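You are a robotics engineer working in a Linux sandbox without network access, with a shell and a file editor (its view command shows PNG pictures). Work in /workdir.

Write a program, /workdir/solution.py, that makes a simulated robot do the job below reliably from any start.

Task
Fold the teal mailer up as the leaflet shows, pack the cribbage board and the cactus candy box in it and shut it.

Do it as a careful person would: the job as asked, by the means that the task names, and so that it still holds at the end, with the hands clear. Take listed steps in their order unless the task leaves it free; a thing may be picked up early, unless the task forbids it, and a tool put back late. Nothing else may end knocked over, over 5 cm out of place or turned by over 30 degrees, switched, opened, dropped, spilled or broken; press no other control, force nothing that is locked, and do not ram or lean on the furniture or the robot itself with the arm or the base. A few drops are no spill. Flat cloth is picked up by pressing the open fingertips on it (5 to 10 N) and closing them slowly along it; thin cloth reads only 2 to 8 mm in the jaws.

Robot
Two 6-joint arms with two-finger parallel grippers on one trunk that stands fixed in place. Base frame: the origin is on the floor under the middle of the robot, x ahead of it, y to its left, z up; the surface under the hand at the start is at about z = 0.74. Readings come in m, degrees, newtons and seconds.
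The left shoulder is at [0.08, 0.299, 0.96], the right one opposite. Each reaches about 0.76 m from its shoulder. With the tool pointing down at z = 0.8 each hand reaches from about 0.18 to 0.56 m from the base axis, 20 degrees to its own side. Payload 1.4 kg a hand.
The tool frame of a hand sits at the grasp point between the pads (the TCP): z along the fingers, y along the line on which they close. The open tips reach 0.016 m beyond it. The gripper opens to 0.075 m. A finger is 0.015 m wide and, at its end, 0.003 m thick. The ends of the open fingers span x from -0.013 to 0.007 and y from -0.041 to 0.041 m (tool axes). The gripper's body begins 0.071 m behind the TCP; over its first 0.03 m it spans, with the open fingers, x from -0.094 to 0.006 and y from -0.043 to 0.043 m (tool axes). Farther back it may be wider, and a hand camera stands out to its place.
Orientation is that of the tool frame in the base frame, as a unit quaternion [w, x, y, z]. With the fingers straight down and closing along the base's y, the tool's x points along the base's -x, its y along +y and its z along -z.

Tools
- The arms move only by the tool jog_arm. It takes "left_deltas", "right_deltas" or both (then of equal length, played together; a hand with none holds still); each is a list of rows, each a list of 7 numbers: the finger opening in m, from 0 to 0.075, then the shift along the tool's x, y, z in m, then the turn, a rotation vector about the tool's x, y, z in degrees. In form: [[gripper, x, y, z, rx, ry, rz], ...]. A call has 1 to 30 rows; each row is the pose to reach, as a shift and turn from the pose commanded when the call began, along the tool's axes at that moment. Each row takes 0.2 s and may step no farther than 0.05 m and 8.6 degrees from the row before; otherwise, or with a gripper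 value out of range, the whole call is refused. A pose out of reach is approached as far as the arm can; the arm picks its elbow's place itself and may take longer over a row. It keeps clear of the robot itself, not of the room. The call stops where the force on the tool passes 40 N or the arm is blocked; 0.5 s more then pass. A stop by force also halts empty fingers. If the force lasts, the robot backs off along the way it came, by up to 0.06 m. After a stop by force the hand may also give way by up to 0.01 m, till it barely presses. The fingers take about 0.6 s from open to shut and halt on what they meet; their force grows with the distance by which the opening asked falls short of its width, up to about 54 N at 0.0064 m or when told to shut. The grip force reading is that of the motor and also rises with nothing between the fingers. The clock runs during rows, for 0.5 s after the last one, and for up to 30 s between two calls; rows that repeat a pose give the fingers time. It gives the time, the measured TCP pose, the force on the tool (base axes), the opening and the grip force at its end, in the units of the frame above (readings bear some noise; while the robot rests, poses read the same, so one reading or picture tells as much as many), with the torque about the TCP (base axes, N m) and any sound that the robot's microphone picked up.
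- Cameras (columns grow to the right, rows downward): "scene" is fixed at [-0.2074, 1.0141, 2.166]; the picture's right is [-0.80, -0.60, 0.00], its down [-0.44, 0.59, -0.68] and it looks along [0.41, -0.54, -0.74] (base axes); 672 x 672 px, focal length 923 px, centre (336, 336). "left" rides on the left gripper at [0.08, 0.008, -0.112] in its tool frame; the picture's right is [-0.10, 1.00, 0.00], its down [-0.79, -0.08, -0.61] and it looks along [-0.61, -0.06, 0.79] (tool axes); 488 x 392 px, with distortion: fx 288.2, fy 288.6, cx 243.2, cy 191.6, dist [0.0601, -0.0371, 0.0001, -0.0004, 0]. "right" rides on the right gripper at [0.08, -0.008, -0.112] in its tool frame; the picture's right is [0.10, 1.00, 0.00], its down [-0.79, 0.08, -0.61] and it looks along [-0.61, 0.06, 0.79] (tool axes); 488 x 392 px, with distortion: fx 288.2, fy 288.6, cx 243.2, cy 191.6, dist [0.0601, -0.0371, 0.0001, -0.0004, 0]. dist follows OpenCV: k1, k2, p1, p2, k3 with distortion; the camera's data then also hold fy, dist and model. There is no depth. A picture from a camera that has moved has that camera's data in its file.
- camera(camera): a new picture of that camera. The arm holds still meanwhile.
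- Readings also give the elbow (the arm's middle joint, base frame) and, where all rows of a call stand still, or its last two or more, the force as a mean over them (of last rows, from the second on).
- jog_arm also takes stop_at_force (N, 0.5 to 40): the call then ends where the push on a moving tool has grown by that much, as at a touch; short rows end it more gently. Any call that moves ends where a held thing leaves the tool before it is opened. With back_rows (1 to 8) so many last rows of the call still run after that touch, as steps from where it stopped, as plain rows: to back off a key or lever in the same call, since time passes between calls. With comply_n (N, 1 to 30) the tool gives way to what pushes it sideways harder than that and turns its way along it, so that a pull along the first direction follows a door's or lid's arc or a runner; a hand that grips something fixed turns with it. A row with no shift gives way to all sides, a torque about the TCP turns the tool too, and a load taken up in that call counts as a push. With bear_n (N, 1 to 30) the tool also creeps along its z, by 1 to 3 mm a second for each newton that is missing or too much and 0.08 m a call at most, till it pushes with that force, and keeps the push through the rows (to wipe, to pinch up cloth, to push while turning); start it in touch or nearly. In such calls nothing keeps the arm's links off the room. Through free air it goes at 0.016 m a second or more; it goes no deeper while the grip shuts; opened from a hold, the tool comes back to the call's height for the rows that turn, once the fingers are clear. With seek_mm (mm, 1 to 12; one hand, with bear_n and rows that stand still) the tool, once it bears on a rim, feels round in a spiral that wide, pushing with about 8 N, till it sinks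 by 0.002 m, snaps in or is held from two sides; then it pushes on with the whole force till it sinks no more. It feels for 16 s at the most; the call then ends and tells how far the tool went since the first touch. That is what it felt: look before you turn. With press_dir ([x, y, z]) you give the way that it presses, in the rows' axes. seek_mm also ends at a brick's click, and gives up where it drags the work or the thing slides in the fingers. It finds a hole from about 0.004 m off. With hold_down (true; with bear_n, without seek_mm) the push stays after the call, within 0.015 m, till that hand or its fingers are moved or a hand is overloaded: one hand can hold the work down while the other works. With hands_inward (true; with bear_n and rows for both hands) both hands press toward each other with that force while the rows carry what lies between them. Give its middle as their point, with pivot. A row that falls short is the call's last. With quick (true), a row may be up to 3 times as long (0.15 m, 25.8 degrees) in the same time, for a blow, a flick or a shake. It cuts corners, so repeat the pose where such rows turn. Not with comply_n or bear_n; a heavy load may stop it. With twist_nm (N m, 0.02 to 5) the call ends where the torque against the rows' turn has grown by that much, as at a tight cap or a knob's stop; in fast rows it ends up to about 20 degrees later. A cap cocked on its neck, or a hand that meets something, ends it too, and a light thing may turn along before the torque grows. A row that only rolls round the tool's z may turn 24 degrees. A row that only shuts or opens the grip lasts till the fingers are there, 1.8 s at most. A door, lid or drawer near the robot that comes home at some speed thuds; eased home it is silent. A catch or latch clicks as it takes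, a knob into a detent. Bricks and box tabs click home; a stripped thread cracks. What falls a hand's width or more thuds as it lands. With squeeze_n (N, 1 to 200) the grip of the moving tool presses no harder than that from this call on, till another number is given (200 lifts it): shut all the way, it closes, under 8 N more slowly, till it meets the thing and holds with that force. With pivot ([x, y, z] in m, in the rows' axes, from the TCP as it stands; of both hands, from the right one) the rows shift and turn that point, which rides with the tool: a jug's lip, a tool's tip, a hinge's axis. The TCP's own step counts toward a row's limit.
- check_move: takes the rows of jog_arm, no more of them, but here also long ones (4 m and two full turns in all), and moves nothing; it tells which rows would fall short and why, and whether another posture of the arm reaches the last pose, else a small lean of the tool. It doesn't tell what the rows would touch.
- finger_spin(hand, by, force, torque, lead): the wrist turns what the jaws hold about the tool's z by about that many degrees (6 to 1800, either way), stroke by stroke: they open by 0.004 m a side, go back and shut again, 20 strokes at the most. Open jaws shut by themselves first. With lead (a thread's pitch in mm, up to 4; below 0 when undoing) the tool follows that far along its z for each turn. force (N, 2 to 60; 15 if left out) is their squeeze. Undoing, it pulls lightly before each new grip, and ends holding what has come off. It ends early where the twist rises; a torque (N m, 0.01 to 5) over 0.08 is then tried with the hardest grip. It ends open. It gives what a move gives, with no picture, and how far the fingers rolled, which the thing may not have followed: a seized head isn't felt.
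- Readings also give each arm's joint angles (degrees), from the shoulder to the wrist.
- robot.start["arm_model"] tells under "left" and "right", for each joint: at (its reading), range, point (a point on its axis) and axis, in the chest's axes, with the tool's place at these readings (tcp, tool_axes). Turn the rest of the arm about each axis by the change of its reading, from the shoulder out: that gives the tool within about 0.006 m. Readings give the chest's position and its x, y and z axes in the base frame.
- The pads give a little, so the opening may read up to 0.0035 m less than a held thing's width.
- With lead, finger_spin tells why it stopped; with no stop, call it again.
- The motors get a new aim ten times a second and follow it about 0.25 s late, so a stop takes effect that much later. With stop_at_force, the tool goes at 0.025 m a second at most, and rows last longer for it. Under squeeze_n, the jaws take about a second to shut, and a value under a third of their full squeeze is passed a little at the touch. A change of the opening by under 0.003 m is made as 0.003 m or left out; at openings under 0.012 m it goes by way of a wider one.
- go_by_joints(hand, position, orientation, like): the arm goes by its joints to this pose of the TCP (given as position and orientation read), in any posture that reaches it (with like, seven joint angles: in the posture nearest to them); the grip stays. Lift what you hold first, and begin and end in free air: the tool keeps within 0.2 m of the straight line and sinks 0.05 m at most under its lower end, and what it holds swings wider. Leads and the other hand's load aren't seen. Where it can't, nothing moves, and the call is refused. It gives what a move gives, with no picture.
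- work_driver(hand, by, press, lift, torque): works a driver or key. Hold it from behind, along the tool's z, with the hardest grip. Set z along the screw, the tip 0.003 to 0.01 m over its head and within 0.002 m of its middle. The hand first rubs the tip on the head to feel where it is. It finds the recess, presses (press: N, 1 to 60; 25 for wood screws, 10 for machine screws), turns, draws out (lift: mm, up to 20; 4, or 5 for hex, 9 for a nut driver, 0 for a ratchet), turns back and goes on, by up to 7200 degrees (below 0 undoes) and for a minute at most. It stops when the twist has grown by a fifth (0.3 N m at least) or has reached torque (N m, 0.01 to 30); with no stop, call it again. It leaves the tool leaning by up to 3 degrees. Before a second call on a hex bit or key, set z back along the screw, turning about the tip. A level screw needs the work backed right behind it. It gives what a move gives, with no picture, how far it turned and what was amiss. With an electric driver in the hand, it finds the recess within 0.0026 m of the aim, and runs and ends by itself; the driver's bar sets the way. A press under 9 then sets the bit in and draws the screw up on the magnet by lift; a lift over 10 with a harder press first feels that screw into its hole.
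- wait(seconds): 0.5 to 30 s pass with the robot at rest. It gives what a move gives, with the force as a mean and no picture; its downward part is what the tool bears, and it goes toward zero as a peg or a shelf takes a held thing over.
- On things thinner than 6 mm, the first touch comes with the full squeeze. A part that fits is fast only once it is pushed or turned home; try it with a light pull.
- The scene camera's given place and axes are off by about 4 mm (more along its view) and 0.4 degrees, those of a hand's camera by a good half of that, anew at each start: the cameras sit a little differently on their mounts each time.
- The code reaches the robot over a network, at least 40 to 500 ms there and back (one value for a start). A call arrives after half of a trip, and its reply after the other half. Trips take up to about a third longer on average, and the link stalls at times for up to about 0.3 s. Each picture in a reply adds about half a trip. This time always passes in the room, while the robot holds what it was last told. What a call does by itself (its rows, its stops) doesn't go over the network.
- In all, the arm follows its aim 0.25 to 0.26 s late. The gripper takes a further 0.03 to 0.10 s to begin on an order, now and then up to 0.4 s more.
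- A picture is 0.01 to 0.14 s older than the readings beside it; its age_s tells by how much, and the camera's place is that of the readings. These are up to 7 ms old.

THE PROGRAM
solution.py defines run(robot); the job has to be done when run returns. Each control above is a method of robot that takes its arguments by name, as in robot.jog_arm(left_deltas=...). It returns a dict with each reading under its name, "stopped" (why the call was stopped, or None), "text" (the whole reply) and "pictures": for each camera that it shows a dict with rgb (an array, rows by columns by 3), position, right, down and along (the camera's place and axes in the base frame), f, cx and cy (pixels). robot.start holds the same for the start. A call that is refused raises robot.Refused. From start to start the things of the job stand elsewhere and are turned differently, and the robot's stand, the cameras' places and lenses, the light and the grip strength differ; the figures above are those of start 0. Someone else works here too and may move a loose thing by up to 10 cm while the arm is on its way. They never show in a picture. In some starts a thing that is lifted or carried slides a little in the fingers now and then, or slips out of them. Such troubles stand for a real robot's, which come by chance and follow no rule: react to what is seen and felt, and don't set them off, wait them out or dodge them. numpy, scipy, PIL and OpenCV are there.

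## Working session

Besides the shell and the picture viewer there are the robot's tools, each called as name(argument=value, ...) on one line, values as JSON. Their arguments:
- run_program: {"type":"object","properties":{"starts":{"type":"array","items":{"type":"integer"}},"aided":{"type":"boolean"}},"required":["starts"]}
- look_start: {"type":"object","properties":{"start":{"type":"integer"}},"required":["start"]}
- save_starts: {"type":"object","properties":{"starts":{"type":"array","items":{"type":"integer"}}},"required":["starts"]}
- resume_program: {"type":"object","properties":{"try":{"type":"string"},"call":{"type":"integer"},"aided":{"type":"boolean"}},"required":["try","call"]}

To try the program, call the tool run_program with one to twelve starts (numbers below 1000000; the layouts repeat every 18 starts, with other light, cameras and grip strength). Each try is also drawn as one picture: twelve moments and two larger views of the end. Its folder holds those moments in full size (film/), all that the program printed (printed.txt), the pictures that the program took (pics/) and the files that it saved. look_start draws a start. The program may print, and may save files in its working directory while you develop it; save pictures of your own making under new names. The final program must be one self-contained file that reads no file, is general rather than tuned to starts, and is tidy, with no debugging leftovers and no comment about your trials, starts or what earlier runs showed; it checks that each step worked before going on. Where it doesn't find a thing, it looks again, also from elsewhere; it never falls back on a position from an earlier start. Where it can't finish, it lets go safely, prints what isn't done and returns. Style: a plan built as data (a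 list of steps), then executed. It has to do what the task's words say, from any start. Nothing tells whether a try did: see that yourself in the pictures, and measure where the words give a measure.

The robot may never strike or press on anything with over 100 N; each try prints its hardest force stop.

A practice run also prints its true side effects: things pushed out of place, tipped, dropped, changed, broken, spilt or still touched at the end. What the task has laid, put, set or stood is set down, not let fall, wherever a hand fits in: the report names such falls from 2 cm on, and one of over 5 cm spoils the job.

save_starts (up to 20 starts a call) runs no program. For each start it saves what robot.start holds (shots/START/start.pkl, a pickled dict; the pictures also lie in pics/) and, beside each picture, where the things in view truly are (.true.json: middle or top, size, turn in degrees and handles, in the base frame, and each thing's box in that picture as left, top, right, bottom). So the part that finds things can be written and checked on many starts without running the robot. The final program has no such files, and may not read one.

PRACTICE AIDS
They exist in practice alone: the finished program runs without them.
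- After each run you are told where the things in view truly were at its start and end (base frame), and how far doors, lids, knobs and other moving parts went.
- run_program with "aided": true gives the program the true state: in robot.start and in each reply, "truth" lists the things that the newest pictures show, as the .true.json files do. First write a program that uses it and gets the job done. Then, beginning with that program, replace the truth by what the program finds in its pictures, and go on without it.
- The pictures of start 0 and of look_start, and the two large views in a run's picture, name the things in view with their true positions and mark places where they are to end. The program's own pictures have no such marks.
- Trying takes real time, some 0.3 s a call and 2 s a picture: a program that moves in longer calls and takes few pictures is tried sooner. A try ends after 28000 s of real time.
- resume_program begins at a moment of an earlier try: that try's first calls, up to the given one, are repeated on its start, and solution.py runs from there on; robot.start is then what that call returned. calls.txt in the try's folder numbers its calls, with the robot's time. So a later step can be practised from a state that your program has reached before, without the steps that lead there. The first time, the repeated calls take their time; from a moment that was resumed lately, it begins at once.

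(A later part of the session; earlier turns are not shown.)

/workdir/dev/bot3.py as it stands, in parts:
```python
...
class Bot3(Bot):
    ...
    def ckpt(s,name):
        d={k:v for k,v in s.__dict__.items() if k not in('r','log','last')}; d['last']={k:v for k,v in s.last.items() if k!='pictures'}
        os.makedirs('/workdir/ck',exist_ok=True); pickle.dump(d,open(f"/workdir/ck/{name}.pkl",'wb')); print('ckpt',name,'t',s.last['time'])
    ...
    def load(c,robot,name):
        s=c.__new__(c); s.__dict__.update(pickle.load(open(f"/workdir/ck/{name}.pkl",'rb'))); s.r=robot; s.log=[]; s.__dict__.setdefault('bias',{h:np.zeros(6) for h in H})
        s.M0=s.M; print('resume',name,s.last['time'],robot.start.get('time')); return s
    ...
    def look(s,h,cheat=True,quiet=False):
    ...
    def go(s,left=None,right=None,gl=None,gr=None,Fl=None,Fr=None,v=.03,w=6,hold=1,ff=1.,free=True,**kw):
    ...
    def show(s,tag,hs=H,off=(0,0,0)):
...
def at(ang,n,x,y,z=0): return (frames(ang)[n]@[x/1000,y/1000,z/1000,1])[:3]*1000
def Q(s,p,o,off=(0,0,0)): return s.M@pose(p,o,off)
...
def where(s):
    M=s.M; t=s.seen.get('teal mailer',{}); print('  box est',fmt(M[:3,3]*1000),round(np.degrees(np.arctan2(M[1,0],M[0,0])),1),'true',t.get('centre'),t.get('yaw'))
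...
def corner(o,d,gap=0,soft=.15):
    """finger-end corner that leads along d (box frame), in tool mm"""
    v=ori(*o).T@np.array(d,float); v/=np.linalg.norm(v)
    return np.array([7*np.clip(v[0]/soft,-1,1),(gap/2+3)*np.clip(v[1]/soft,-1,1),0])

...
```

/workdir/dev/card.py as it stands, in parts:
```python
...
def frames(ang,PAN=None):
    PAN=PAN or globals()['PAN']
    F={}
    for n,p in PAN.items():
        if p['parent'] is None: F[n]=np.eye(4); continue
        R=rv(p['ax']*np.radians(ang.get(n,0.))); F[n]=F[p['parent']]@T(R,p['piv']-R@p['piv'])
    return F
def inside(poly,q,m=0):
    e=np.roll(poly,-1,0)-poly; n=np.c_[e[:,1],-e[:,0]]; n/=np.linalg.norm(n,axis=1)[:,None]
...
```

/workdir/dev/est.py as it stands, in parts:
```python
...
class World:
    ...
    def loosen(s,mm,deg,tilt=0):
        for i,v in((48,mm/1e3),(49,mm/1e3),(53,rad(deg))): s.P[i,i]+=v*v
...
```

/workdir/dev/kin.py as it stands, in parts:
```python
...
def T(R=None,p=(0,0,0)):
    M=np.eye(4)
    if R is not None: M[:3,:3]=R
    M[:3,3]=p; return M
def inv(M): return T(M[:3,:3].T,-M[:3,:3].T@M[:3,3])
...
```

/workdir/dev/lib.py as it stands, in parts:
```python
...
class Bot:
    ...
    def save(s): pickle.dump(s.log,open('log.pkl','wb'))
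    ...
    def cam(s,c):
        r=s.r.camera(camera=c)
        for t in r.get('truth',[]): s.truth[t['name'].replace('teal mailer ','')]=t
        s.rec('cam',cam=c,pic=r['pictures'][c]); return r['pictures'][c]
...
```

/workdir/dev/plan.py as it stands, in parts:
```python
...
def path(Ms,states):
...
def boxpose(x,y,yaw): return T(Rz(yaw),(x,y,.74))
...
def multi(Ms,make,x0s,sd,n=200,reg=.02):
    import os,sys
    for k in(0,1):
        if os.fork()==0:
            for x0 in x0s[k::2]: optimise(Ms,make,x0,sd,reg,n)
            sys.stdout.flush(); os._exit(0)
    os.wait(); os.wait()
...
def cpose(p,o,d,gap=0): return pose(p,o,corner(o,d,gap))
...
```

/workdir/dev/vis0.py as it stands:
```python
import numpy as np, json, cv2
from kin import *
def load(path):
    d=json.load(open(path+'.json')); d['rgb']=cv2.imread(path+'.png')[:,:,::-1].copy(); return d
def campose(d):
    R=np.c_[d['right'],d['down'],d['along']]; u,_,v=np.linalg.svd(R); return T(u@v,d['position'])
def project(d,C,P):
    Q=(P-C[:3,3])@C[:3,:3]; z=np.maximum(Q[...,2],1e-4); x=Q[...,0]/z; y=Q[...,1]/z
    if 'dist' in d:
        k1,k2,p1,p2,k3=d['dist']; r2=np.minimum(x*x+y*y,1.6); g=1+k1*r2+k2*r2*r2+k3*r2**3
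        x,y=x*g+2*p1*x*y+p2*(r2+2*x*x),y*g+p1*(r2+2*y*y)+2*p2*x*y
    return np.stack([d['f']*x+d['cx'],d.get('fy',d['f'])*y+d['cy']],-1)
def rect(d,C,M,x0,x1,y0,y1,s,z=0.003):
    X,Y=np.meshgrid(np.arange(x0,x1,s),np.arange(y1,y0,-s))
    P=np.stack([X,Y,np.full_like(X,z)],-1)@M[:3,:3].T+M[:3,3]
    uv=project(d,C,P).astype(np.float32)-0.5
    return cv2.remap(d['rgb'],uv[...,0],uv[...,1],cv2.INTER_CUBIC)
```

resume_program(try="018_start11", call=13, aided=true)

```text
start 11: the program ran to its end; ended at 68 s after 35 calls; force stops 0; side effects: none; picture: runs/023_start11/film.png
truly, at the start (base frame, m): teal mailer middle [0.408, 0.015, 0.741], turned -99.0 degrees; cribbage board middle [0.529, 0.264, 0.748], turned 51.0 degrees; teal mailer inside top [0.412, 0.014, 0.743], turned -99.0 degrees; cactus candy box middle [0.23, -0.163, 0.749], turned 91.0 degrees; teal mailer right front ear middle [0.31, -0.079, 0.741], turned to -0.0 degrees (shut 90.0, open 0.0); teal mailer right outer wall middle [0.389, -0.104, 0.741], turned to -0.0 degrees (shut 90.0, open 0.0); teal mailer right wall top middle [0.383, -0.138, 0.741], turned to -0.0 degrees (shut 90.0, open 0.0); teal mailer right inner wall middle [0.378, -0.172, 0.741], turned to -0.0 degrees (shut 90.0, open 0.0); teal mailer front wall middle [0.326, 0.028, 0.741], turned to 0.0 degrees (shut 90.0, open 0.0); teal mailer right back ear middle [0.471, -0.104, 0.741], turned to 0.0 degrees (shut 90.0, open 0.0); teal mailer back wall middle [0.49, 0.001, 0.741], turned to -0.0 degrees (shut 90.0, open 0.0); teal mailer left front ear middle [0.344, 0.134, 0.741], turned to -0.0 degrees (shut 90.0, open 0.0); teal mailer right lid wing middle [0.554, -0.11, 0.741], turned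 to 0.0 degrees (shut 90.0, open 0.0); teal mailer left outer wall middle [0.427, 0.133, 0.741], turned to -0.0 degrees (shut 90.0, open 0.0); teal mailer lid middle [0.57, -0.011, 0.741], turned to -0.0 degrees (shut 90.0, open 0.0); teal mailer left back ear middle [0.505, 0.108, 0.741], turned to 0.0 degrees (shut 90.0, open 0.0)
truly, at the end (base frame, m): teal mailer middle [0.371, 0.057, 0.742], turned -66.0 degrees; cribbage board middle [0.511, 0.287, 0.748], turned 23.0 degrees; teal mailer inside top [0.374, 0.059, 0.743], turned -66.0 degrees; cactus candy box middle [0.23, -0.163, 0.749], turned 91.0 degrees; teal mailer right back ear middle [0.489, -0.007, 0.742], turned to 0.1 degrees (shut 90.0, open 0.0); teal mailer right inner wall middle [0.449, -0.115, 0.742], turned to -0.0 degrees (shut 90.0, open 0.0); teal mailer right wall top middle [0.435, -0.084, 0.742], turned to 0.5 degrees (shut 90.0, open 0.0); teal mailer right lid wing middle [0.562, 0.034, 0.742], turned to 0.1 degrees (shut 90.0, open 0.0); teal mailer right outer wall middle [0.42, -0.052, 0.741], turned to -0.0 degrees (shut 90.0, open 0.0); teal mailer left inner wall middle [0.293, 0.229, 0.742], turned to 0.1 degrees (shut 90.0, open 0.0); teal mailer left wall top middle [0.307, 0.198, 0.742], turned to 0.5 degrees (shut 90.0, open 0.0); teal mailer back wall middle [0.447, 0.092, 0.741], turned to 0.0 degrees (shut 90.0, open 0.0); teal mailer right front ear middle [0.341, -0.074, 0.742], turned to 0.1 degrees (shut 90.0, open 0.0); teal mailer lid middle [0.521, 0.125, 0.741], turned to -0.0 degrees (shut 90.0, open 0.0); teal mailer left outer wall middle [0.321, 0.167, 0.741], turned to -0.0 degrees (shut 90.0, open 0.0); teal mailer left back ear middle [0.401, 0.189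, 0.742], turned to 0.1 degrees (shut 90.0, open 0.0)
truly, parts that move: teal mailer right front ear turns from 90 (shut) to 0 (open) degrees: -0 at the start, -0 to 0.1 on the way, 0.1 at the end; teal mailer right outer wall turns from 90 (shut) to 0 (open) degrees: -0 at the start, -0 to -0 on the way, -0 at the end; teal mailer right wall top turns from 90 (shut) to 0 (open) degrees: -0 at the start, -0 to 0.5 on the way, 0.5 at the end; teal mailer right inner wall turns from 90 (shut) to 0 (open) degrees: -0 at the start, -0 to -0 on the way, -0 at the end; teal mailer front wall turns from 90 (shut) to 0 (open) degrees: 0 at the start, 0 to 0.1 on the way, 0.1 at the end; teal mailer right back ear turns from 90 (shut) to 0 (open) degrees: 0 at the start, 0 to 0.1 on the way, 0.1 at the end; teal mailer back wall turns from 90 (shut) to 0 (open) degrees: -0 at the start, -0 to -0 on the way, 0 at the end; teal mailer left front ear turns from 90 (shut) to 0 (open) degrees: -0 at the start, -0 to 0.1 on the way, 0.1 at the end
resume a 15.6 16.0
near |r[147.9 -149.7 4.4] e[-2.1 0.3 -0.6] F[0.4 -0.7 0.7] 
(0, 0, 4) |r[148.0 -150.0 0.3] e[-2.0 0.0 1.3] F[-0.4 -0.1 7.0] 
(0, 0, 10) |r[147.8 -150.3 -0.2] e[-2.2 -0.3 0.8] F[-0.2 0.2 12.7] 
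(0, 0, 20) |r[148.5 -151.0 -0.8] e[-1.5 -1.0 0.2] F[1.1 -1.7 23.5] 
(0, 0, 30) |r[149.0 -154.9 -3.6] e[-1.0 -4.9 -2.6] F[-0.3 -0.6 31.3] 
(0, 0, 20) |r[148.8 -150.8 -0.8] e[-1.2 -0.8 0.2] F[-1.5 -0.3 24.3] 
(3, 0, 20) |r[150.6 -151.1 -0.9] e[0.6 -1.1 0.1] F[-3.4 0.0 24.6] 
(7, 0, 20) |r[151.8 -150.6 -0.8] e[1.8 -0.6 0.2] F[-7.5 -0.5 22.8] 
(2, 0, 20) |r[149.6 -150.5 -0.8] e[-0.4 -0.5 0.2] F[-2.7 -0.9 22.5] 
(-2, 0, 20) |r[147.1 -150.8 -0.6] e[-2.9 -0.8 0.4] F[0.2 -1.3 24.9] 
(-7, 0, 20) |r[145.7 -150.8 -0.7] e[-4.3 -0.8 0.3] F[6.8 -1.0 24.6] 
(0, 0, 20) |r[148.7 -150.6 -0.8] e[-1.3 -0.6 0.2] F[-1.1 -1.2 23.3] 
(0, 3, 20) |r[148.6 -149.7 -0.8] e[-1.4 0.3 0.2] F[-0.4 -4.1 24.3] 
(0, 7, 20) |r[148.9 -148.2 -0.6] e[-1.1 1.8 0.4] F[-0.5 -6.9 22.9] 
(0, 2, 20) |r[148.9 -149.8 -0.5] e[-1.1 0.2 0.5] F[-1.1 -1.7 21.8] 
(0, -2, 20) |r[149.6 -153.7 -1.5] e[-0.4 -3.7 -0.5] F[-0.9 1.5 22.4] 
(0, -7, 20) |r[150.6 -157.0 -1.5] e[0.6 -7.0 -0.5] F[-2.8 5.5 23.5] 
(0, 0, 20) |r[149.0 -150.5 -0.7] e[-1.0 -0.5 0.3] F[-1.8 -0.2 24.4] 
(0, 0, 10) |r[149.1 -150.1 -0.0] e[-0.9 -0.1 1.0] F[-1.0 0.4 15.1] 
(0, 0, 4) |r[149.0 -149.9 0.4] e[-1.0 0.1 1.4] F[-0.9 -0.3 9.7] 
   IK fails right 0.032 [ 25.  86.   2.  80.  88. -10.]
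   warn rjoint=-53(J3)
   IK fails right 0.029 [ 25.  90.   2.  76.  88. -10.]
   warn rjoint=-47(J3)
   IK fails right 0.027 [ 25.  91.   2.  75.  89. -10.]
   warn rjoint=-47(J3)
near |r[199.9 93.1 -0.3] e[-0.1 -36.9 -5.3] F[-1.0 -2.4 3.3] 
   IK fails right 0.027 [ 25.  91.   2.  75.  89. -10.]
   warn rjoint=-46(J3)
   IK fails right 0.026 [ 25.  91.   2.  75.  89. -10.]
   warn rjoint=-46(J3)
   IK fails right 0.026 [ 25.  91.   2.  75.  89. -10.]
   warn rjoint=-46(J3)
   IK fails right 0.026 [ 25.  91.   2.  75.  89. -10.]
   warn rjoint=-46(J3)
   IK fails right 0.026 [ 25.  91.   2.  75.  89. -10.]
   warn rjoint=-46(J3)
   ! {'stopped in row 5 (right hand)': 'the arm was blocked (hand on something outside); the commanded pose is now the measured one'}
STOP |l[-249.6 38.5 146.1] e[-0.7 2.9 2.2] F[-0.2 -0.6 0.0] |r[198.8 98.4 0.0] e[-0.7 -38.5 -0.4] F[-0.3 -1.3 2.9] 
ABORT
```

```bash
cd /workdir
cat > solution.py <<'EOF'
import sys; sys.path.insert(0,'/workdir/dev')
from bot3 import *
@guarded
def run(robot):
    b=Bot3.load(robot,'a'); Q=b.Q; A=np.array
    oH=(225,-13,20); o1=A((15,5,-2)); o2=A((15,20,-29)); x=24
    c=corner(o1,(0,1,-1)); cH=corner(oH,(0,0,-1)); b.at['right']=c/1000
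    b.go(right=Q((120,-110,50),(340,10,0)),left=Q((-70,3,50),oH))
    b.go(right=Q((x,-119,20),o1,c),left=Q((2,3,20),oH,cH)); b.look('left',quiet=1); b.look('right',quiet=1)
    b.go(right=Q((x,-119,6),o1,c),left=Q((2,3,8),oH,cH)); b.look('left',quiet=1); b.look('right',quiet=1)
    b.go(right=Q((x,-119,0),o1,c),left=Q((2,3,2),oH,cH),v=.005,free=False); b.show('down',off=c)
    b.go(Fl=(0,0,-17))
    p=A((x,-114.6,.3))
    b.go(right=Q(p,o1,c),Fr=(0,2,0),Fl=(0,-2,-17),v=.005); b.show('touch',off=c)
    for N in(8,): b.go(Fr=(0,N,0),Fl=(0,-N,-17)); b.show('push',off=c)
    for a,N in((3,8),(6,8),(10,8),(18,8),(28,7.5),(40,6.5),(55,5.5),(70,5),(85,4.8),(100,4.8),(110,4.8)):
        e=min(1,a/19); ang=dict(fw=a); t=a/110
        p=at(ang,'fw',x,-114.6,.3)-[0,0,np.clip(a-50,0,40)/8]
        Ft=4.8*e; th=rad(a); f=np.clip((Ft-N*np.sin(th))/max(np.cos(th),.3),-1,5) if a<80 else -.5
        b.go(right=Q(p,o1*(1-t)+o2*t,c),Fr=(0,N,f),Fl=(0,-N,-17),v=.01); b.show(f'a{a}',off=c)
        if b.ang['fw']<a/4-2: return
    b.go(right=Q(p+[0,-45,0],o2,c),Fr=(0,0,0),Fl=(0,0,-10),v=.02); b.show('back'); b.look('left'); b.look('right')
    b.ckpt('c'); b.save()
EOF
```

```text
(no output)
```

resume_program(try="018_start11", call=13, aided=true)

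```text
start 11: the program ran to its end; ended at 35 s after 15 calls; force stops 0; side effects: prize box is still touched; picture: runs/024_start11/film.png
truly, at the start (base frame, m): teal mailer middle [0.408, 0.015, 0.741], turned -99.0 degrees; cribbage board middle [0.529, 0.264, 0.748], turned 51.0 degrees; teal mailer inside top [0.412, 0.014, 0.743], turned -99.0 degrees; cactus candy box middle [0.23, -0.163, 0.749], turned 91.0 degrees; teal mailer right front ear middle [0.31, -0.079, 0.741], turned to -0.0 degrees (shut 90.0, open 0.0); teal mailer right outer wall middle [0.389, -0.104, 0.741], turned to -0.0 degrees (shut 90.0, open 0.0); teal mailer right wall top middle [0.383, -0.138, 0.741], turned to -0.0 degrees (shut 90.0, open 0.0); teal mailer right inner wall middle [0.378, -0.172, 0.741], turned to -0.0 degrees (shut 90.0, open 0.0); teal mailer front wall middle [0.326, 0.028, 0.741], turned to 0.0 degrees (shut 90.0, open 0.0); teal mailer right back ear middle [0.471, -0.104, 0.741], turned to 0.0 degrees (shut 90.0, open 0.0); teal mailer back wall middle [0.49, 0.001, 0.741], turned to -0.0 degrees (shut 90.0, open 0.0); teal mailer left front ear middle [0.344, 0.134, 0.741], turned to -0.0 degrees (shut 90.0, open 0.0); teal mailer right lid wing middle [0.554, -0.11, 0.741], turned to 0.0 degrees (shut 90.0, open 0.0); teal mailer left outer wall middle [0.427, 0.133, 0.741], turned to -0.0 degrees (shut 90.0, open 0.0); teal mailer lid middle [0.57, -0.011, 0.741], turned to -0.0 degrees (shut 90.0, open 0.0); teal mailer left back ear middle [0.505, 0.108, 0.741], turned to 0.0 degrees (shut 90.0, open 0.0)
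truly, at the end (base frame, m): teal mailer middle [0.371, 0.057, 0.741], turned -66.0 degrees; cribbage board middle [0.511, 0.287, 0.748], turned 23.0 degrees; teal mailer inside top [0.374, 0.059, 0.743], turned -66.0 degrees; cactus candy box middle [0.23, -0.163, 0.749], turned 91.0 degrees; teal mailer front wall middle [0.295, 0.023, 0.742], turned to 0.0 degrees (shut 90.0, open 0.0); teal mailer back wall middle [0.446, 0.092, 0.741], turned to 0.0 degrees (shut 90.0, open 0.0); teal mailer right outer wall middle [0.42, -0.052, 0.742], turned to 0.1 degrees (shut 90.0, open 0.0); teal mailer left outer wall middle [0.321, 0.167, 0.742], turned to 0.1 degrees (shut 90.0, open 0.0); teal mailer right front ear middle [0.341, -0.074, 0.742], turned to 0.1 degrees (shut 90.0, open 0.0); teal mailer left front ear middle [0.252, 0.122, 0.742], turned to 0.1 degrees (shut 90.0, open 0.0); teal mailer right back ear middle [0.489, -0.007, 0.742], turned to 0.1 degrees (shut 90.0, open 0.0); teal mailer left back ear middle [0.401, 0.189, 0.742], turned to 0.1 degrees (shut 90.0, open 0.0); teal mailer right wall top middle [0.435, -0.084, 0.742], turned to 0.5 degrees (shut 90.0, open 0.0); teal mailer left wall top middle [0.307, 0.198, 0.742], turned to 0.5 degrees (shut 90.0, open 0.0); teal mailer lid middle [0.521, 0.125, 0.742], turned to -0.0 degrees (shut 90.0, open 0.0); teal mailer right inner wall middle [0.449, -0.115, 0.742], turned to -0.0 degrees (shut 90.0, open 0.0)
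truly, parts that move: teal mailer right front ear turns from 90 (shut) to 0 (open) degrees: -0 at the start, -0 to 0.1 on the way, 0.1 at the end; teal mailer right outer wall turns from 90 (shut) to 0 (open) degrees: -0 at the start, -0 to 0.1 on the way, 0.1 at the end; teal mailer right wall top turns from 90 (shut) to 0 (open) degrees: -0 at the start, -0 to 0.5 on the way, 0.5 at the end; teal mailer right inner wall turns from 90 (shut) to 0 (open) degrees: -0 at the start, -0 to -0 on the way, -0 at the end; teal mailer front wall turns from 90 (shut) to 0 (open) degrees: 0 at the start, 0 to 7.9 on the way, 0 at the end; teal mailer right back ear turns from 90 (shut) to 0 (open) degrees: 0 at the start, 0 to 0.1 on the way, 0.1 at the end; teal mailer back wall turns from 90 (shut) to 0 (open) degrees: -0 at the start, -0 to -0 on the way, 0 at the end; teal mailer left front ear turns from 90 (shut) to 0 (open) degrees: -0 at the start, -0 to 0.1 on the way, 0.1 at the end
resume a 15.6 16.0
down |l[1.7 -8.1 9.2] e[3.6 0.2 3.9] F[-0.7 0.6 0.9] |r[25.1 -118.5 -0.4] e[1.1 0.5 -0.4] F[-0.3 0.1 1.9] 
touch |l[0.4 -7.7 4.7] e[2.3 0.6 -0.6] F[-2.9 -0.1 16.9] |r[25.1 -110.3 0.6] e[1.1 4.3 0.3] F[0.3 -2.3 0.0] 
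push |l[-0.9 -10.3 5.1] e[1.0 -1.9 -0.2] F[-0.3 7.4 18.1] |r[24.8 -108.4 1.1] e[0.8 6.2 0.8] F[0.6 -8.2 -0.7] 
a3 |l[-1.1 -10.4 5.0] e[0.8 -2.0 -0.3] F[-0.7 8.2 19.0] |r[24.7 -107.8 2.2] e[0.7 6.8 -1.4] F[-0.7 -6.4 -1.3] 
a6 |l[-1.1 -10.4 5.0] e[0.8 -2.0 -0.3] F[0.2 8.1 17.4] |r[24.8 -107.9 6.1] e[0.8 6.5 -0.8] F[-0.3 -5.3 -2.0] fw=4
a10 |l[-0.9 -10.4 5.0] e[0.9 -2.0 -0.3] F[-1.6 6.8 17.4] |r[24.7 -107.1 10.9] e[0.7 6.7 -0.4] F[-1.3 -4.9 -2.5] fw=8
a18 |l[-0.9 -10.5 5.1] e[1.0 -2.1 -0.2] F[-2.2 7.9 17.7] |r[6.1 -44.9 54.8] e[-17.9 67.0 35.0] F[-0.8 0.1 0.3]
```

```bash
cd /workdir; python3 - <<'EOF'
s=open('solution.py').read()
s=s.replace("o1=A((15,5,-2))","o1=A((15,5,-8))")
a=s.index("    for N in(8,)"); b=s.index("    b.go(right=Q(p+[0,-45")
s=s[:a]+"""    b.go(Fr=(0,11,0),Fl=(0,-8,-17),hold=0); b.show('push',off=c)
    for grp in(((4,11.5),(10,12),(18,12),(28,11),(38,9)),((50,7.5),(60,6.5)),((72,6),(85,5.8)),((100,5.8),),((110,5.8),)):
        Ps=[];Fs=[]
        for a,N in grp:
            e=min(1,a/19); ang=dict(fw=a); t=a/110
            p=at(ang,'fw',x,-114.6,.3)-[0,0,np.clip(a-40,0,40)/6]
            Ft=4.8*e; th=rad(a); f=np.clip((Ft-(N-2)*np.sin(th))/max(np.cos(th),.3),-1,5) if a<80 else -.5
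            Ps.append(Q(p,o1*(1-t)+o2*t,c)); Fs.append((0,N,f))
        b.go(right=Ps,Fr=Fs,Fl=(0,-min(N,8),-17),v=.015); b.show(f'a{a}',off=c)
        if b.ang['fw']<a/4-2: return
"""+s[b:]
open('solution.py','w').write(s)
EOF
```

```text
(no output)
```

resume_program(try="018_start11", call=13, aided=true)

```text
start 11: the program ran to its end; ended at 33 s after 12 calls; force stops 0; side effects: prize box is still touched; picture: runs/025_start11/film.png
truly, at the start (base frame, m): teal mailer middle [0.408, 0.015, 0.741], turned -99.0 degrees; cribbage board middle [0.529, 0.264, 0.748], turned 51.0 degrees; teal mailer inside top [0.412, 0.014, 0.743], turned -99.0 degrees; cactus candy box middle [0.23, -0.163, 0.749], turned 91.0 degrees; teal mailer right front ear middle [0.31, -0.079, 0.741], turned to -0.0 degrees (shut 90.0, open 0.0); teal mailer right outer wall middle [0.389, -0.104, 0.741], turned to -0.0 degrees (shut 90.0, open 0.0); teal mailer right wall top middle [0.383, -0.138, 0.741], turned to -0.0 degrees (shut 90.0, open 0.0); teal mailer right inner wall middle [0.378, -0.172, 0.741], turned to -0.0 degrees (shut 90.0, open 0.0); teal mailer front wall middle [0.326, 0.028, 0.741], turned to 0.0 degrees (shut 90.0, open 0.0); teal mailer right back ear middle [0.471, -0.104, 0.741], turned to 0.0 degrees (shut 90.0, open 0.0); teal mailer back wall middle [0.49, 0.001, 0.741], turned to -0.0 degrees (shut 90.0, open 0.0); teal mailer left front ear middle [0.344, 0.134, 0.741], turned to -0.0 degrees (shut 90.0, open 0.0); teal mailer right lid wing middle [0.554, -0.11, 0.741], turned to 0.0 degrees (shut 90.0, open 0.0); teal mailer left outer wall middle [0.427, 0.133, 0.741], turned to -0.0 degrees (shut 90.0,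 open 0.0); teal mailer lid middle [0.57, -0.011, 0.741], turned to -0.0 degrees (shut 90.0, open 0.0); teal mailer left back ear middle [0.505, 0.108, 0.741], turned to 0.0 degrees (shut 90.0, open 0.0)
truly, at the end (base frame, m): teal mailer middle [0.371, 0.057, 0.741], turned -66.0 degrees; cribbage board middle [0.511, 0.287, 0.748], turned 23.0 degrees; teal mailer inside top [0.374, 0.059, 0.743], turned -66.0 degrees; cactus candy box middle [0.23, -0.163, 0.749], turned 91.0 degrees; teal mailer back wall middle [0.446, 0.092, 0.741], turned to 0.0 degrees (shut 90.0, open 0.0); teal mailer front wall middle [0.295, 0.023, 0.742], turned to 0.2 degrees (shut 90.0, open 0.0); teal mailer right outer wall middle [0.42, -0.052, 0.741], turned to 0.0 degrees (shut 90.0, open 0.0); teal mailer left outer wall middle [0.321, 0.167, 0.742], turned to 0.0 degrees (shut 90.0, open 0.0); teal mailer right back ear middle [0.489, -0.007, 0.742], turned to 0.1 degrees (shut 90.0, open 0.0); teal mailer left back ear middle [0.401, 0.189, 0.742], turned to 0.1 degrees (shut 90.0, open 0.0); teal mailer right front ear middle [0.341, -0.074, 0.742], turned to 0.1 degrees (shut 90.0, open 0.0); teal mailer left front ear middle [0.252, 0.122, 0.742], turned to 0.1 degrees (shut 90.0, open 0.0); teal mailer right wall top middle [0.435, -0.084, 0.742], turned to 0.5 degrees (shut 90.0, open 0.0); teal mailer left wall top middle [0.307, 0.198, 0.742], turned to 0.5 degrees (shut 90.0, open 0.0); teal mailer lid middle [0.52, 0.125, 0.742], turned to -0.0 degrees (shut 90.0, open 0.0); teal mailer right lid wing middle [0.562, 0.034, 0.742], turned to 0.1 degrees (shut 90.0, open 0.0)
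truly, parts that move: teal mailer right front ear turns from 90 (shut) to 0 (open) degrees: -0 at the start, -0 to 0.1 on the way, 0.1 at the end; teal mailer right outer wall turns from 90 (shut) to 0 (open) degrees: -0 at the start, -0 to -0 on the way, 0 at the end; teal mailer right wall top turns from 90 (shut) to 0 (open) degrees: -0 at the start, -0 to 0.5 on the way, 0.5 at the end; teal mailer right inner wall turns from 90 (shut) to 0 (open) degrees: -0 at the start, -0 to -0 on the way, -0 at the end; teal mailer front wall turns from 90 (shut) to 0 (open) degrees: 0 at the start, 0 to 0.2 on the way, 0.2 at the end; teal mailer right back ear turns from 90 (shut) to 0 (open) degrees: 0 at the start, 0 to 0.1 on the way, 0.1 at the end; teal mailer back wall turns from 90 (shut) to 0 (open) degrees: -0 at the start, -0 to -0 on the way, 0 at the end; teal mailer left front ear turns from 90 (shut) to 0 (open) degrees: -0 at the start, -0 to 0.1 on the way, 0.1 at the end
resume a 15.6 16.0
down |l[1.3 -7.7 7.2] e[3.2 0.7 2.0] F[-0.7 0.7 0.9] |r[24.3 -119.1 0.2] e[0.3 -0.1 0.2] F[-0.7 -0.0 2.4] 
touch |l[0.3 -6.8 4.7] e[2.2 1.6 -0.6] F[-1.1 2.2 18.5] |r[24.0 -110.2 1.7] e[0.0 4.4 1.4] F[0.9 -3.8 0.4] 
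push |l[-0.2 -9.1 5.3] e[1.7 -0.7 -0.0] F[-1.0 6.3 18.0] |r[24.1 -107.1 2.0] e[0.1 7.5 1.7] F[0.9 -11.6 0.4] 
a38 |l[-0.2 -9.4 5.3] e[1.6 -1.0 -0.0] F[-2.1 7.0 19.2] |r[9.3 -38.3 78.4] e[-14.7 63.7 39.0] F[-0.0 0.7 0.4]
```

```bash
cd /workdir; python3 - <<'EOF'
s=open('solution.py').read()
s=s.replace("o1=A((15,5,-8))","o1=A((15,5,-4))")
s=s.replace("Fr=(0,2,0)","Fr=(0,3,-2)").replace("Fr=(0,11,0)","Fr=(0,11,-2)")
s=s.replace("(((4,11.5),(10,12),(18,12),(28,11),(38,9)),","(((4,11.5),(10,12)),((18,12),),((28,11),(38,9)),")
open('solution.py','w').write(s)
EOF
```

```text
(no output)
```

resume_program(try="018_start11", call=13, aided=true)

```text
start 11: the program ran to its end; ended at 32 s after 12 calls; force stops 0; side effects: prize box is still touched; picture: runs/026_start11/film.png
truly, at the start (base frame, m): teal mailer middle [0.408, 0.015, 0.741], turned -99.0 degrees; cribbage board middle [0.529, 0.264, 0.748], turned 51.0 degrees; teal mailer inside top [0.412, 0.014, 0.743], turned -99.0 degrees; cactus candy box middle [0.23, -0.163, 0.749], turned 91.0 degrees; teal mailer right front ear middle [0.31, -0.079, 0.741], turned to -0.0 degrees (shut 90.0, open 0.0); teal mailer right outer wall middle [0.389, -0.104, 0.741], turned to -0.0 degrees (shut 90.0, open 0.0); teal mailer right wall top middle [0.383, -0.138, 0.741], turned to -0.0 degrees (shut 90.0, open 0.0); teal mailer right inner wall middle [0.378, -0.172, 0.741], turned to -0.0 degrees (shut 90.0, open 0.0); teal mailer front wall middle [0.326, 0.028, 0.741], turned to 0.0 degrees (shut 90.0, open 0.0); teal mailer right back ear middle [0.471, -0.104, 0.741], turned to 0.0 degrees (shut 90.0, open 0.0); teal mailer back wall middle [0.49, 0.001, 0.741], turned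 to -0.0 degrees (shut 90.0, open 0.0); teal mailer left front ear middle [0.344, 0.134, 0.741], turned to -0.0 degrees (shut 90.0, open 0.0); teal mailer right lid wing middle [0.554, -0.11, 0.741], turned to 0.0 degrees (shut 90.0, open 0.0); teal mailer left outer wall middle [0.427, 0.133, 0.741], turned to -0.0 degrees (shut 90.0, open 0.0); teal mailer lid middle [0.57, -0.011, 0.741], turned to -0.0 degrees (shut 90.0, open 0.0); teal mailer left back ear middle [0.505, 0.108, 0.741], turned to 0.0 degrees (shut 90.0, open 0.0)
truly, at the end (base frame, m): teal mailer middle [0.371, 0.057, 0.741], turned -66.0 degrees; cribbage board middle [0.511, 0.287, 0.748], turned 23.0 degrees; teal mailer inside top [0.374, 0.059, 0.743], turned -66.0 degrees; cactus candy box middle [0.23, -0.163, 0.749], turned 91.0 degrees; teal mailer front wall middle [0.295, 0.023, 0.742], turned to 0.0 degrees (shut 90.0, open 0.0); teal mailer back wall middle [0.447, 0.092, 0.741], turned to 0.0 degrees (shut 90.0, open 0.0); teal mailer right front ear middle [0.341, -0.074, 0.742], turned to 0.1 degrees (shut 90.0, open 0.0); teal mailer right outer wall middle [0.42, -0.052, 0.742], turned to 0.0 degrees (shut 90.0, open 0.0); teal mailer left outer wall middle [0.321, 0.167, 0.742], turned to 0.1 degrees (shut 90.0, open 0.0); teal mailer right back ear middle [0.489, -0.007, 0.742], turned to 0.1 degrees (shut 90.0, open 0.0); teal mailer left back ear middle [0.401, 0.189, 0.742], turned to 0.1 degrees (shut 90.0, open 0.0); teal mailer left front ear middle [0.252, 0.122, 0.742], turned to 0.1 degrees (shut 90.0, open 0.0); teal mailer right wall top middle [0.435, -0.084, 0.742], turned to 0.5 degrees (shut 90.0, open 0.0); teal mailer left wall top middle [0.307, 0.198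, 0.742], turned to 0.5 degrees (shut 90.0, open 0.0); teal mailer lid middle [0.521, 0.125, 0.742], turned to -0.0 degrees (shut 90.0, open 0.0); teal mailer right lid wing middle [0.562, 0.034, 0.742], turned to 0.1 degrees (shut 90.0, open 0.0)
truly, parts that move: teal mailer right front ear turns from 90 (shut) to 0 (open) degrees: -0 at the start, -0 to 0.1 on the way, 0.1 at the end; teal mailer right outer wall turns from 90 (shut) to 0 (open) degrees: -0 at the start, -0 to -0 on the way, 0 at the end; teal mailer right wall top turns from 90 (shut) to 0 (open) degrees: -0 at the start, -0 to 0.5 on the way, 0.5 at the end; teal mailer right inner wall turns from 90 (shut) to 0 (open) degrees: -0 at the start, -0 to -0 on the way, -0 at the end; teal mailer front wall turns from 90 (shut) to 0 (open) degrees: 0 at the start, 0 to 0.1 on the way, 0 at the end; teal mailer right back ear turns from 90 (shut) to 0 (open) degrees: 0 at the start, 0 to 0.1 on the way, 0.1 at the end; teal mailer back wall turns from 90 (shut) to 0 (open) degrees: -0 at the start, -0 to -0 on the way, 0 at the end; teal mailer left front ear turns from 90 (shut) to 0 (open) degrees: -0 at the start, -0 to 0.1 on the way, 0.1 at the end
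resume a 15.6 16.0
down |l[1.1 -7.7 8.1] e[3.0 0.7 2.8] F[-0.6 0.7 0.9] |r[24.8 -118.8 -0.1] e[0.8 0.2 -0.1] F[-0.4 -0.0 2.4] 
touch |l[0.6 -6.8 4.4] e[2.5 1.6 -0.9] F[-2.3 1.9 18.2] |r[24.6 -109.9 -0.1] e[0.6 4.7 -0.4] F[0.6 -3.7 1.4] 
push |l[-0.1 -8.6 5.4] e[1.7 -0.2 0.1] F[-2.1 7.1 17.9] |r[24.7 -107.6 0.5] e[0.7 7.0 0.2] F[0.8 -11.1 1.3] 
   ! {'stopped in row 3 (right hand)': 'the arm was blocked (hand on something outside); the commanded pose is now the measured one'}
STOP |l[4.8 -1.1 4.8] e[3.6 0.5 1.2] F[0.2 1.9 3.2] |r[20.2 -121.3 8.6] e[2.1 -2.8 -2.9] F[-0.7 0.2 -0.8] 
ABORT
```

```bash
cd /workdir; python3 - <<'EOF'
s=open('dev/card.py').read()
s=s.replace("""@T(R,p['piv']-R@p['piv'])
    return F""","""@T(R,p['piv']-R@p['piv'])
    if ang.get('_root'): A=inv(F[ang['_root']]); F={n:A@f for n,f in F.items()}
    return F""")
open('dev/card.py','w').write(s)
EOF
cat > /tmp/e.py <<'EOF'
import sys,time; sys.path.insert(0,'/workdir/dev')
from plan import *
def LL(x):
    out=[]
    for k,a in enumerate((0,25,55)):
        e=min(1,a/20); ang=dict(fw=a,bw=10*e,l=5*e,_root='fw'); t=a/55
        p=at(ang,'llw',-95,202,.3); o=np.array(x[0:3])*(1-t)+np.array(x[3:6])*t
        out.append((ang,dict(left=(cpose(p,o,(.3,-1,-1)),0,(1.3,-4.5,1)),right=(cpose((x[9],-75,3),x[6:9],(0,0,-1)),0,(0,2,-17)))))
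    return out
def B1(x):
    out=[]
    for k,a in enumerate((0,25,55)):
        e=min(1,a/20); ang=dict(fw=88,bw=a,l=11*e); t=a/55
        p=at(ang,'llw',-95,202,.3); o=np.array(x[0:3])*(1-t)+np.array(x[3:6])*t
        out.append((ang,dict(left=(cpose(p,o,(.3,-1,-1)),0,(1.3,-5,1)),right=(cpose((x[9],x[10],3),x[6:9],(0,0,-1)),0,(0,3,-17)))))
    return out
Ms=[boxpose(.37,.057,-66)]
multi(Ms,LL,[[a,-17,5,a,-17,0,b,10,-8,10] for a in(320,200) for b in(0,)],[25,15,3,25,15,15,30,8,8,20],n=150)
multi(Ms,B1,[[320,-17,5,320,-17,0,b,5,0,0,10] for b in(0,190)],[25,15,3,25,15,15,30,8,8,20,10],n=150)
EOF
OMP_NUM_THREADS=1 python3 /tmp/e.py
```

```text
[318, -14, 4, 320, -16, 0, -1, 9, -7, 10] 0.0 lcard=12(f+0/table@0)
[204, -11, 4, 230, -22, -1, -1, 10, -8, 6] 0.0 lcard=13(f-1/tf@2)
[352, -28, 5, 314, -33, 5, -4, 10, -3, -4, 13] 0.0 lcard=11(f-0/table@0) hands=26(hL-aR@1)
[332, -9, 4, 321, -17, -1, 193, 7, -3, -7, 7] 0.0 rarm=21(tf@2)
```

```bash
cd /workdir; cat > solution.py <<'EOF'
import sys; sys.path.insert(0,'/workdir/dev')
from bot3 import *
A=np.array
def wing_lift(b,pH,oH,angf,lever,groups,uH):
    Q=b.Q; o1=A((320,-15,5)); o2=A((320,-17,0)); u=A((.33,-.94,0))
    c=corner(o1,(.3,-1,-1)); cH=corner(oH,(0,0,-1)); b.at['left']=c/1000; p=A((-95,202,0.)); pH=A(pH,float); Z=A((0,0,1))
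    b.go(left=Q(p-5*u+20*Z,o1,c),right=Q(pH+17*Z,oH,cH)); b.look('left',quiet=1); b.look('right',quiet=1)
    b.go(left=Q(p-5*u+6*Z,o1,c),right=Q(pH+5*Z,oH,cH)); b.look('left',quiet=1); b.look('right',quiet=1)
    b.go(left=Q(p-5*u-Z,o1,c),right=Q(pH-Z,oH,cH),v=.005,free=False); b.show('down',off=c)
    b.go(Fr=(0,0,-17),hold=0)
    b.go(left=Q(p,o1,c),Fl=u*3-2*Z,v=.005,hold=0); b.go(Fl=u*5.5-1.5*Z,Fr=-u*uH-17*Z); b.show('push',off=c)
    for grp in groups:
        Ps=[];Fs=[]
        for a,N in grp:
            e=min(1,a/19); t=min(1,a/55); p=at(angf(a,e),'llw',-95,202,0)-Z*np.clip(a-30,0,40)/6
            th=rad(a+5*e); f=np.clip((.3/lever*e-(N-1)*np.sin(th))/max(np.cos(th),.3),-1,5)
            Ps.append(Q(p,o1*(1-t)+o2*t,c)); Fs.append(u*N+f*Z)
        b.go(left=Ps,Fl=Fs,Fr=-u*min(uH,N)-17*Z,v=.02); b.show(f'a{a}',off=c)
        if max(b.ang['fw'],b.ang['bw'])<a/4-2: raise Abort
    return p,o2,c,cH
@guarded
def run(robot):
    b=Bot3.load(robot,'a'); Q=b.Q; oH=(0,9,-7)
    b.go(left=Q((-120,150,60),(320,-15,5)),right=Q((80,-70,50),(330,9,-7)))
    p,o,c,cH=wing_lift(b,(0,-74,3),oH,lambda a,e:dict(fw=a,bw=10*e,l=5*e,_root='fw'),.253,[[(2,5.5),(5,5.5)],[(10,5.5),(16,4.5)],[(25,3.5),(35,2.7)],[(45,2.2),(55,2)]],3)
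    b.cam('scene')
    b.go(left=Q(p+[-20,80,10],o,c),Fl=(0,0,0),Fr=(0,0,-12),v=.02); b.show('off')
    b.go(right=Q((0,-74,3),oH,cH),Fr=(0,0,-4)); b.show('rel')
    b.go(right=Q((0,-70,30),oH,cH),Fr=(0,0,0),v=.005); b.show('rel'); b.w.loosen(4,2); b.look('right'); b.look('left'); b.where()
    b.ckpt('c'); b.save()
EOF
```

```text
(no output)
```

resume_program(try="018_start11", call=13, aided=true)

```text
start 11: the program ran to its end; ended at 33 s after 13 calls; force stops 0; side effects: prize box front is still touched; picture: runs/027_start11/film.png
truly, at the start (base frame, m): teal mailer middle [0.408, 0.015, 0.741], turned -99.0 degrees; cribbage board middle [0.529, 0.264, 0.748], turned 51.0 degrees; teal mailer inside top [0.412, 0.014, 0.743], turned -99.0 degrees; cactus candy box middle [0.23, -0.163, 0.749], turned 91.0 degrees; teal mailer right front ear middle [0.31, -0.079, 0.741], turned to -0.0 degrees (shut 90.0, open 0.0); teal mailer right outer wall middle [0.389, -0.104, 0.741], turned to -0.0 degrees (shut 90.0, open 0.0); teal mailer right wall top middle [0.383, -0.138, 0.741], turned to -0.0 degrees (shut 90.0, open 0.0); teal mailer right inner wall middle [0.378, -0.172, 0.741], turned to -0.0 degrees (shut 90.0, open 0.0); teal mailer front wall middle [0.326, 0.028, 0.741], turned to 0.0 degrees (shut 90.0, open 0.0); teal mailer right back ear middle [0.471, -0.104, 0.741], turned to 0.0 degrees (shut 90.0, open 0.0); teal mailer back wall middle [0.49, 0.001, 0.741], turned to -0.0 degrees (shut 90.0, open 0.0); teal mailer left front ear middle [0.344, 0.134, 0.741], turned to -0.0 degrees (shut 90.0, open 0.0); teal mailer right lid wing middle [0.554, -0.11, 0.741], turned to 0.0 degrees (shut 90.0, open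 0.0); teal mailer left outer wall middle [0.427, 0.133, 0.741], turned to -0.0 degrees (shut 90.0, open 0.0); teal mailer lid middle [0.57, -0.011, 0.741], turned to -0.0 degrees (shut 90.0, open 0.0); teal mailer left back ear middle [0.505, 0.108, 0.741], turned to 0.0 degrees (shut 90.0, open 0.0)
truly, at the end (base frame, m): teal mailer middle [0.371, 0.057, 0.742], turned -66.0 degrees; cribbage board middle [0.511, 0.287, 0.748], turned 23.0 degrees; teal mailer inside top [0.374, 0.059, 0.743], turned -66.0 degrees; cactus candy box middle [0.23, -0.163, 0.749], turned 91.0 degrees; teal mailer front wall middle [0.295, 0.023, 0.741], turned to 0.0 degrees (shut 90.0, open 0.0); teal mailer left front ear middle [0.252, 0.122, 0.742], turned to 0.1 degrees (shut 90.0, open 0.0); teal mailer left lid wing middle [0.479, 0.216, 0.742], turned to -0.0 degrees (shut 90.0, open 0.0); teal mailer right front ear middle [0.341, -0.074, 0.742], turned to 0.1 degrees (shut 90.0, open 0.0); teal mailer left back ear middle [0.401, 0.189, 0.742], turned to 0.1 degrees (shut 90.0, open 0.0); teal mailer left outer wall middle [0.321, 0.167, 0.742], turned to 0.0 degrees (shut 90.0, open 0.0); teal mailer lid middle [0.521, 0.125, 0.742], turned to 0.0 degrees (shut 90.0, open 0.0); teal mailer right outer wall middle [0.42, -0.052, 0.742], turned to 0.0 degrees (shut 90.0, open 0.0); teal mailer back wall middle [0.446, 0.092, 0.742], turned to -0.0 degrees (shut 90.0, open 0.0); teal mailer tuck flap middle [0.591, 0.157, 0.742], turned to 0.0 degrees (shut 90.0, open 0.0); teal mailer left wall top middle [0.307, 0.198, 0.742], turned to 0.5 degrees (shut 90.0, open 0.0); teal mailer right wall top middle [0.435, -0.084, 0.742], turned to 0.5 degrees (shut 90.0, open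 0.0)
truly, parts that move: teal mailer right front ear turns from 90 (shut) to 0 (open) degrees: -0 at the start, -0 to 0.1 on the way, 0.1 at the end; teal mailer right outer wall turns from 90 (shut) to 0 (open) degrees: -0 at the start, -0 to -0 on the way, 0 at the end; teal mailer right wall top turns from 90 (shut) to 0 (open) degrees: -0 at the start, -0 to 0.5 on the way, 0.5 at the end; teal mailer right inner wall turns from 90 (shut) to 0 (open) degrees: -0 at the start, -0 to -0 on the way, -0 at the end; teal mailer front wall turns from 90 (shut) to 0 (open) degrees: 0 at the start, 0 to 0.1 on the way, 0 at the end; teal mailer right back ear turns from 90 (shut) to 0 (open) degrees: 0 at the start, 0 to 0.1 on the way, 0.1 at the end; teal mailer back wall turns from 90 (shut) to 0 (open) degrees: -0 at the start, -0.1 to -0 on the way, -0 at the end; teal mailer left front ear turns from 90 (shut) to 0 (open) degrees: -0 at the start, -0 to 0.1 on the way, 0.1 at the end
resume a 15.6 16.0
down |l[-96.1 208.2 4.5] e[0.6 1.5 5.5] F[-1.0 1.9 4.3] |r[0.8 -74.1 1.9] e[0.8 0.5 -0.1] F[0.9 0.0 1.6] 
push |l[-93.3 194.6 5.5] e[1.7 -7.4 5.5] F[-1.8 3.4 3.3] |r[2.0 -74.9 -0.4] e[2.0 -0.3 -2.4] F[0.7 -4.4 17.1] 
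a5 |l[-91.5 160.2 25.0] e[3.5 -40.1 -5.9] F[0.9 2.5 0.2] |r[2.0 -75.0 -0.4] e[2.1 -0.5 -2.4] F[0.8 -3.5 17.6] 
a16 |l[-91.8 152.1 92.9] e[3.2 -30.3 -3.7] F[1.5 1.9 -1.2] |r[2.1 -74.9 -0.4] e[2.1 -0.3 -2.4] F[0.9 -4.0 17.4] 
ABORT
```

```bash
cd /workdir; sed -i 's/o1=A((320,-15,5)); o2=A((320,-17,0))/o1=A((199,-12,-1)); o2=A((215,-20,-1))/; s/Q((-120,150,60),(320,-15,5))/Q((-120,150,60),(215,-12,0))/' solution.py
```

```text
(no output)
```

resume_program(try="018_start11", call=13, aided=true)

```text
start 11: the program ran to its end; ended at 32 s after 13 calls; force stops 0; side effects: prize box front is still touched; picture: runs/028_start11/film.png
truly, at the start (base frame, m): teal mailer middle [0.408, 0.015, 0.741], turned -99.0 degrees; cribbage board middle [0.529, 0.264, 0.748], turned 51.0 degrees; teal mailer inside top [0.412, 0.014, 0.743], turned -99.0 degrees; cactus candy box middle [0.23, -0.163, 0.749], turned 91.0 degrees; teal mailer right front ear middle [0.31, -0.079, 0.741], turned to -0.0 degrees (shut 90.0, open 0.0); teal mailer right outer wall middle [0.389, -0.104, 0.741], turned to -0.0 degrees (shut 90.0, open 0.0); teal mailer right wall top middle [0.383, -0.138, 0.741], turned to -0.0 degrees (shut 90.0, open 0.0); teal mailer right inner wall middle [0.378, -0.172, 0.741], turned to -0.0 degrees (shut 90.0, open 0.0); teal mailer front wall middle [0.326, 0.028, 0.741], turned to 0.0 degrees (shut 90.0, open 0.0); teal mailer right back ear middle [0.471, -0.104, 0.741], turned to 0.0 degrees (shut 90.0, open 0.0); teal mailer back wall middle [0.49, 0.001, 0.741], turned to -0.0 degrees (shut 90.0, open 0.0); teal mailer left front ear middle [0.344, 0.134, 0.741], turned to -0.0 degrees (shut 90.0, open 0.0);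 teal mailer right lid wing middle [0.554, -0.11, 0.741], turned to 0.0 degrees (shut 90.0, open 0.0); teal mailer left outer wall middle [0.427, 0.133, 0.741], turned to -0.0 degrees (shut 90.0, open 0.0); teal mailer lid middle [0.57, -0.011, 0.741], turned to -0.0 degrees (shut 90.0, open 0.0); teal mailer left back ear middle [0.505, 0.108, 0.741], turned to 0.0 degrees (shut 90.0, open 0.0)
truly, at the end (base frame, m): teal mailer middle [0.371, 0.057, 0.742], turned -66.0 degrees; cribbage board middle [0.511, 0.287, 0.748], turned 23.0 degrees; teal mailer inside top [0.374, 0.059, 0.743], turned -66.0 degrees; cactus candy box middle [0.23, -0.163, 0.749], turned 91.0 degrees; teal mailer front wall middle [0.296, 0.023, 0.741], turned to 0.4 degrees (shut 90.0, open 0.0); teal mailer left lid wing middle [0.479, 0.216, 0.743], turned to 1.2 degrees (shut 90.0, open 0.0); teal mailer left front ear middle [0.252, 0.122, 0.742], turned to 0.1 degrees (shut 90.0, open 0.0); teal mailer right front ear middle [0.341, -0.074, 0.742], turned to 0.1 degrees (shut 90.0, open 0.0); teal mailer left back ear middle [0.401, 0.189, 0.742], turned to 0.1 degrees (shut 90.0, open 0.0); teal mailer left outer wall middle [0.321, 0.167, 0.742], turned to 0.5 degrees (shut 90.0, open 0.0); teal mailer lid middle [0.521, 0.125, 0.742], turned to -0.6 degrees (shut 90.0, open 0.0); teal mailer right outer wall middle [0.42, -0.052, 0.742], turned to 0.4 degrees (shut 90.0, open 0.0); teal mailer back wall middle [0.447, 0.092, 0.742], turned to -0.2 degrees (shut 90.0, open 0.0); teal mailer tuck flap middle [0.591, 0.157, 0.742], turned to 0.2 degrees (shut 90.0, open 0.0); teal mailer left wall top middle [0.307, 0.198, 0.742], turned to 0.5 degrees (shut 90.0, open 0.0);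 teal mailer right wall top middle [0.435, -0.084, 0.742], turned to 0.5 degrees (shut 90.0, open 0.0)
truly, parts that move: teal mailer right front ear turns from 90 (shut) to 0 (open) degrees: -0 at the start, -0 to 0.1 on the way, 0.1 at the end; teal mailer right outer wall turns from 90 (shut) to 0 (open) degrees: -0 at the start, -0 to 0.4 on the way, 0.4 at the end; teal mailer right wall top turns from 90 (shut) to 0 (open) degrees: -0 at the start, -0 to 0.5 on the way, 0.5 at the end; teal mailer right inner wall turns from 90 (shut) to 0 (open) degrees: -0 at the start, -0 to -0 on the way, -0 at the end; teal mailer front wall turns from 90 (shut) to 0 (open) degrees: 0 at the start, 0 to 3 on the way, 0.4 at the end; teal mailer right back ear turns from 90 (shut) to 0 (open) degrees: 0 at the start, 0 to 0.1 on the way, 0 at the end; teal mailer back wall turns from 90 (shut) to 0 (open) degrees: -0 at the start, -0.2 to 3.9 on the way, -0.2 at the end; teal mailer left front ear turns from 90 (shut) to 0 (open) degrees: -0 at the start, -0 to 0.1 on the way, 0.1 at the end
resume a 15.6 16.0
down |l[-94.7 206.4 0.7] e[1.9 -0.3 1.7] F[-1.8 -0.3 1.9] |r[-1.0 -66.3 3.5] e[-1.1 2.3 0.8] F[-0.4 0.4 0.2] 
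push |l[-93.1 197.8 0.9] e[1.9 -4.2 0.9] F[-0.8 6.2 1.9] |r[0.4 -67.2 0.4] e[0.3 1.4 -2.3] F[0.7 -1.9 16.3] 
a5 |l[-92.9 196.3 28.8] e[2.1 -3.9 -2.2] F[-1.2 4.4 -1.2] |r[0.3 -67.3 0.3] e[0.3 1.3 -2.4] F[0.9 -2.8 17.9] |M[1 -0 4] -0 t3 bw=4 fw=3 l=3 llw=1
a16 |l[-91.6 148.0 88.4] e[3.4 -34.4 -8.1] F[0.9 0.9 -0.1] |r[0.3 -67.2 0.3] e[0.2 1.4 -2.4] F[0.9 -2.4 16.5] llw=1
ABORT
```

```bash
cd /workdir; python3 - <<'EOF'
s=open('solution.py').read()
s=s.replace("[[(2,5.5),(5,5.5)],[(10,5.5),(16,4.5)],[(25,3.5),(35,2.7)],[(45,2.2),(55,2)]]","[[(2,5.5),(5,5.5)],[(7.5,5.5)],[(10,5.5)],[(13,5.5)],[(16,5)],[(20,4.5)],[(25,4)],[(35,3.2)],[(45,2.7)],[(55,2.5)]]")
s=s.replace("v=.02); b.show(f'a{a}',off=c)","v=.01); b.show(f'a{a}',off=c); b.cam('left')")
open('solution.py','w').write(s)
EOF
```

```text
(no output)
```

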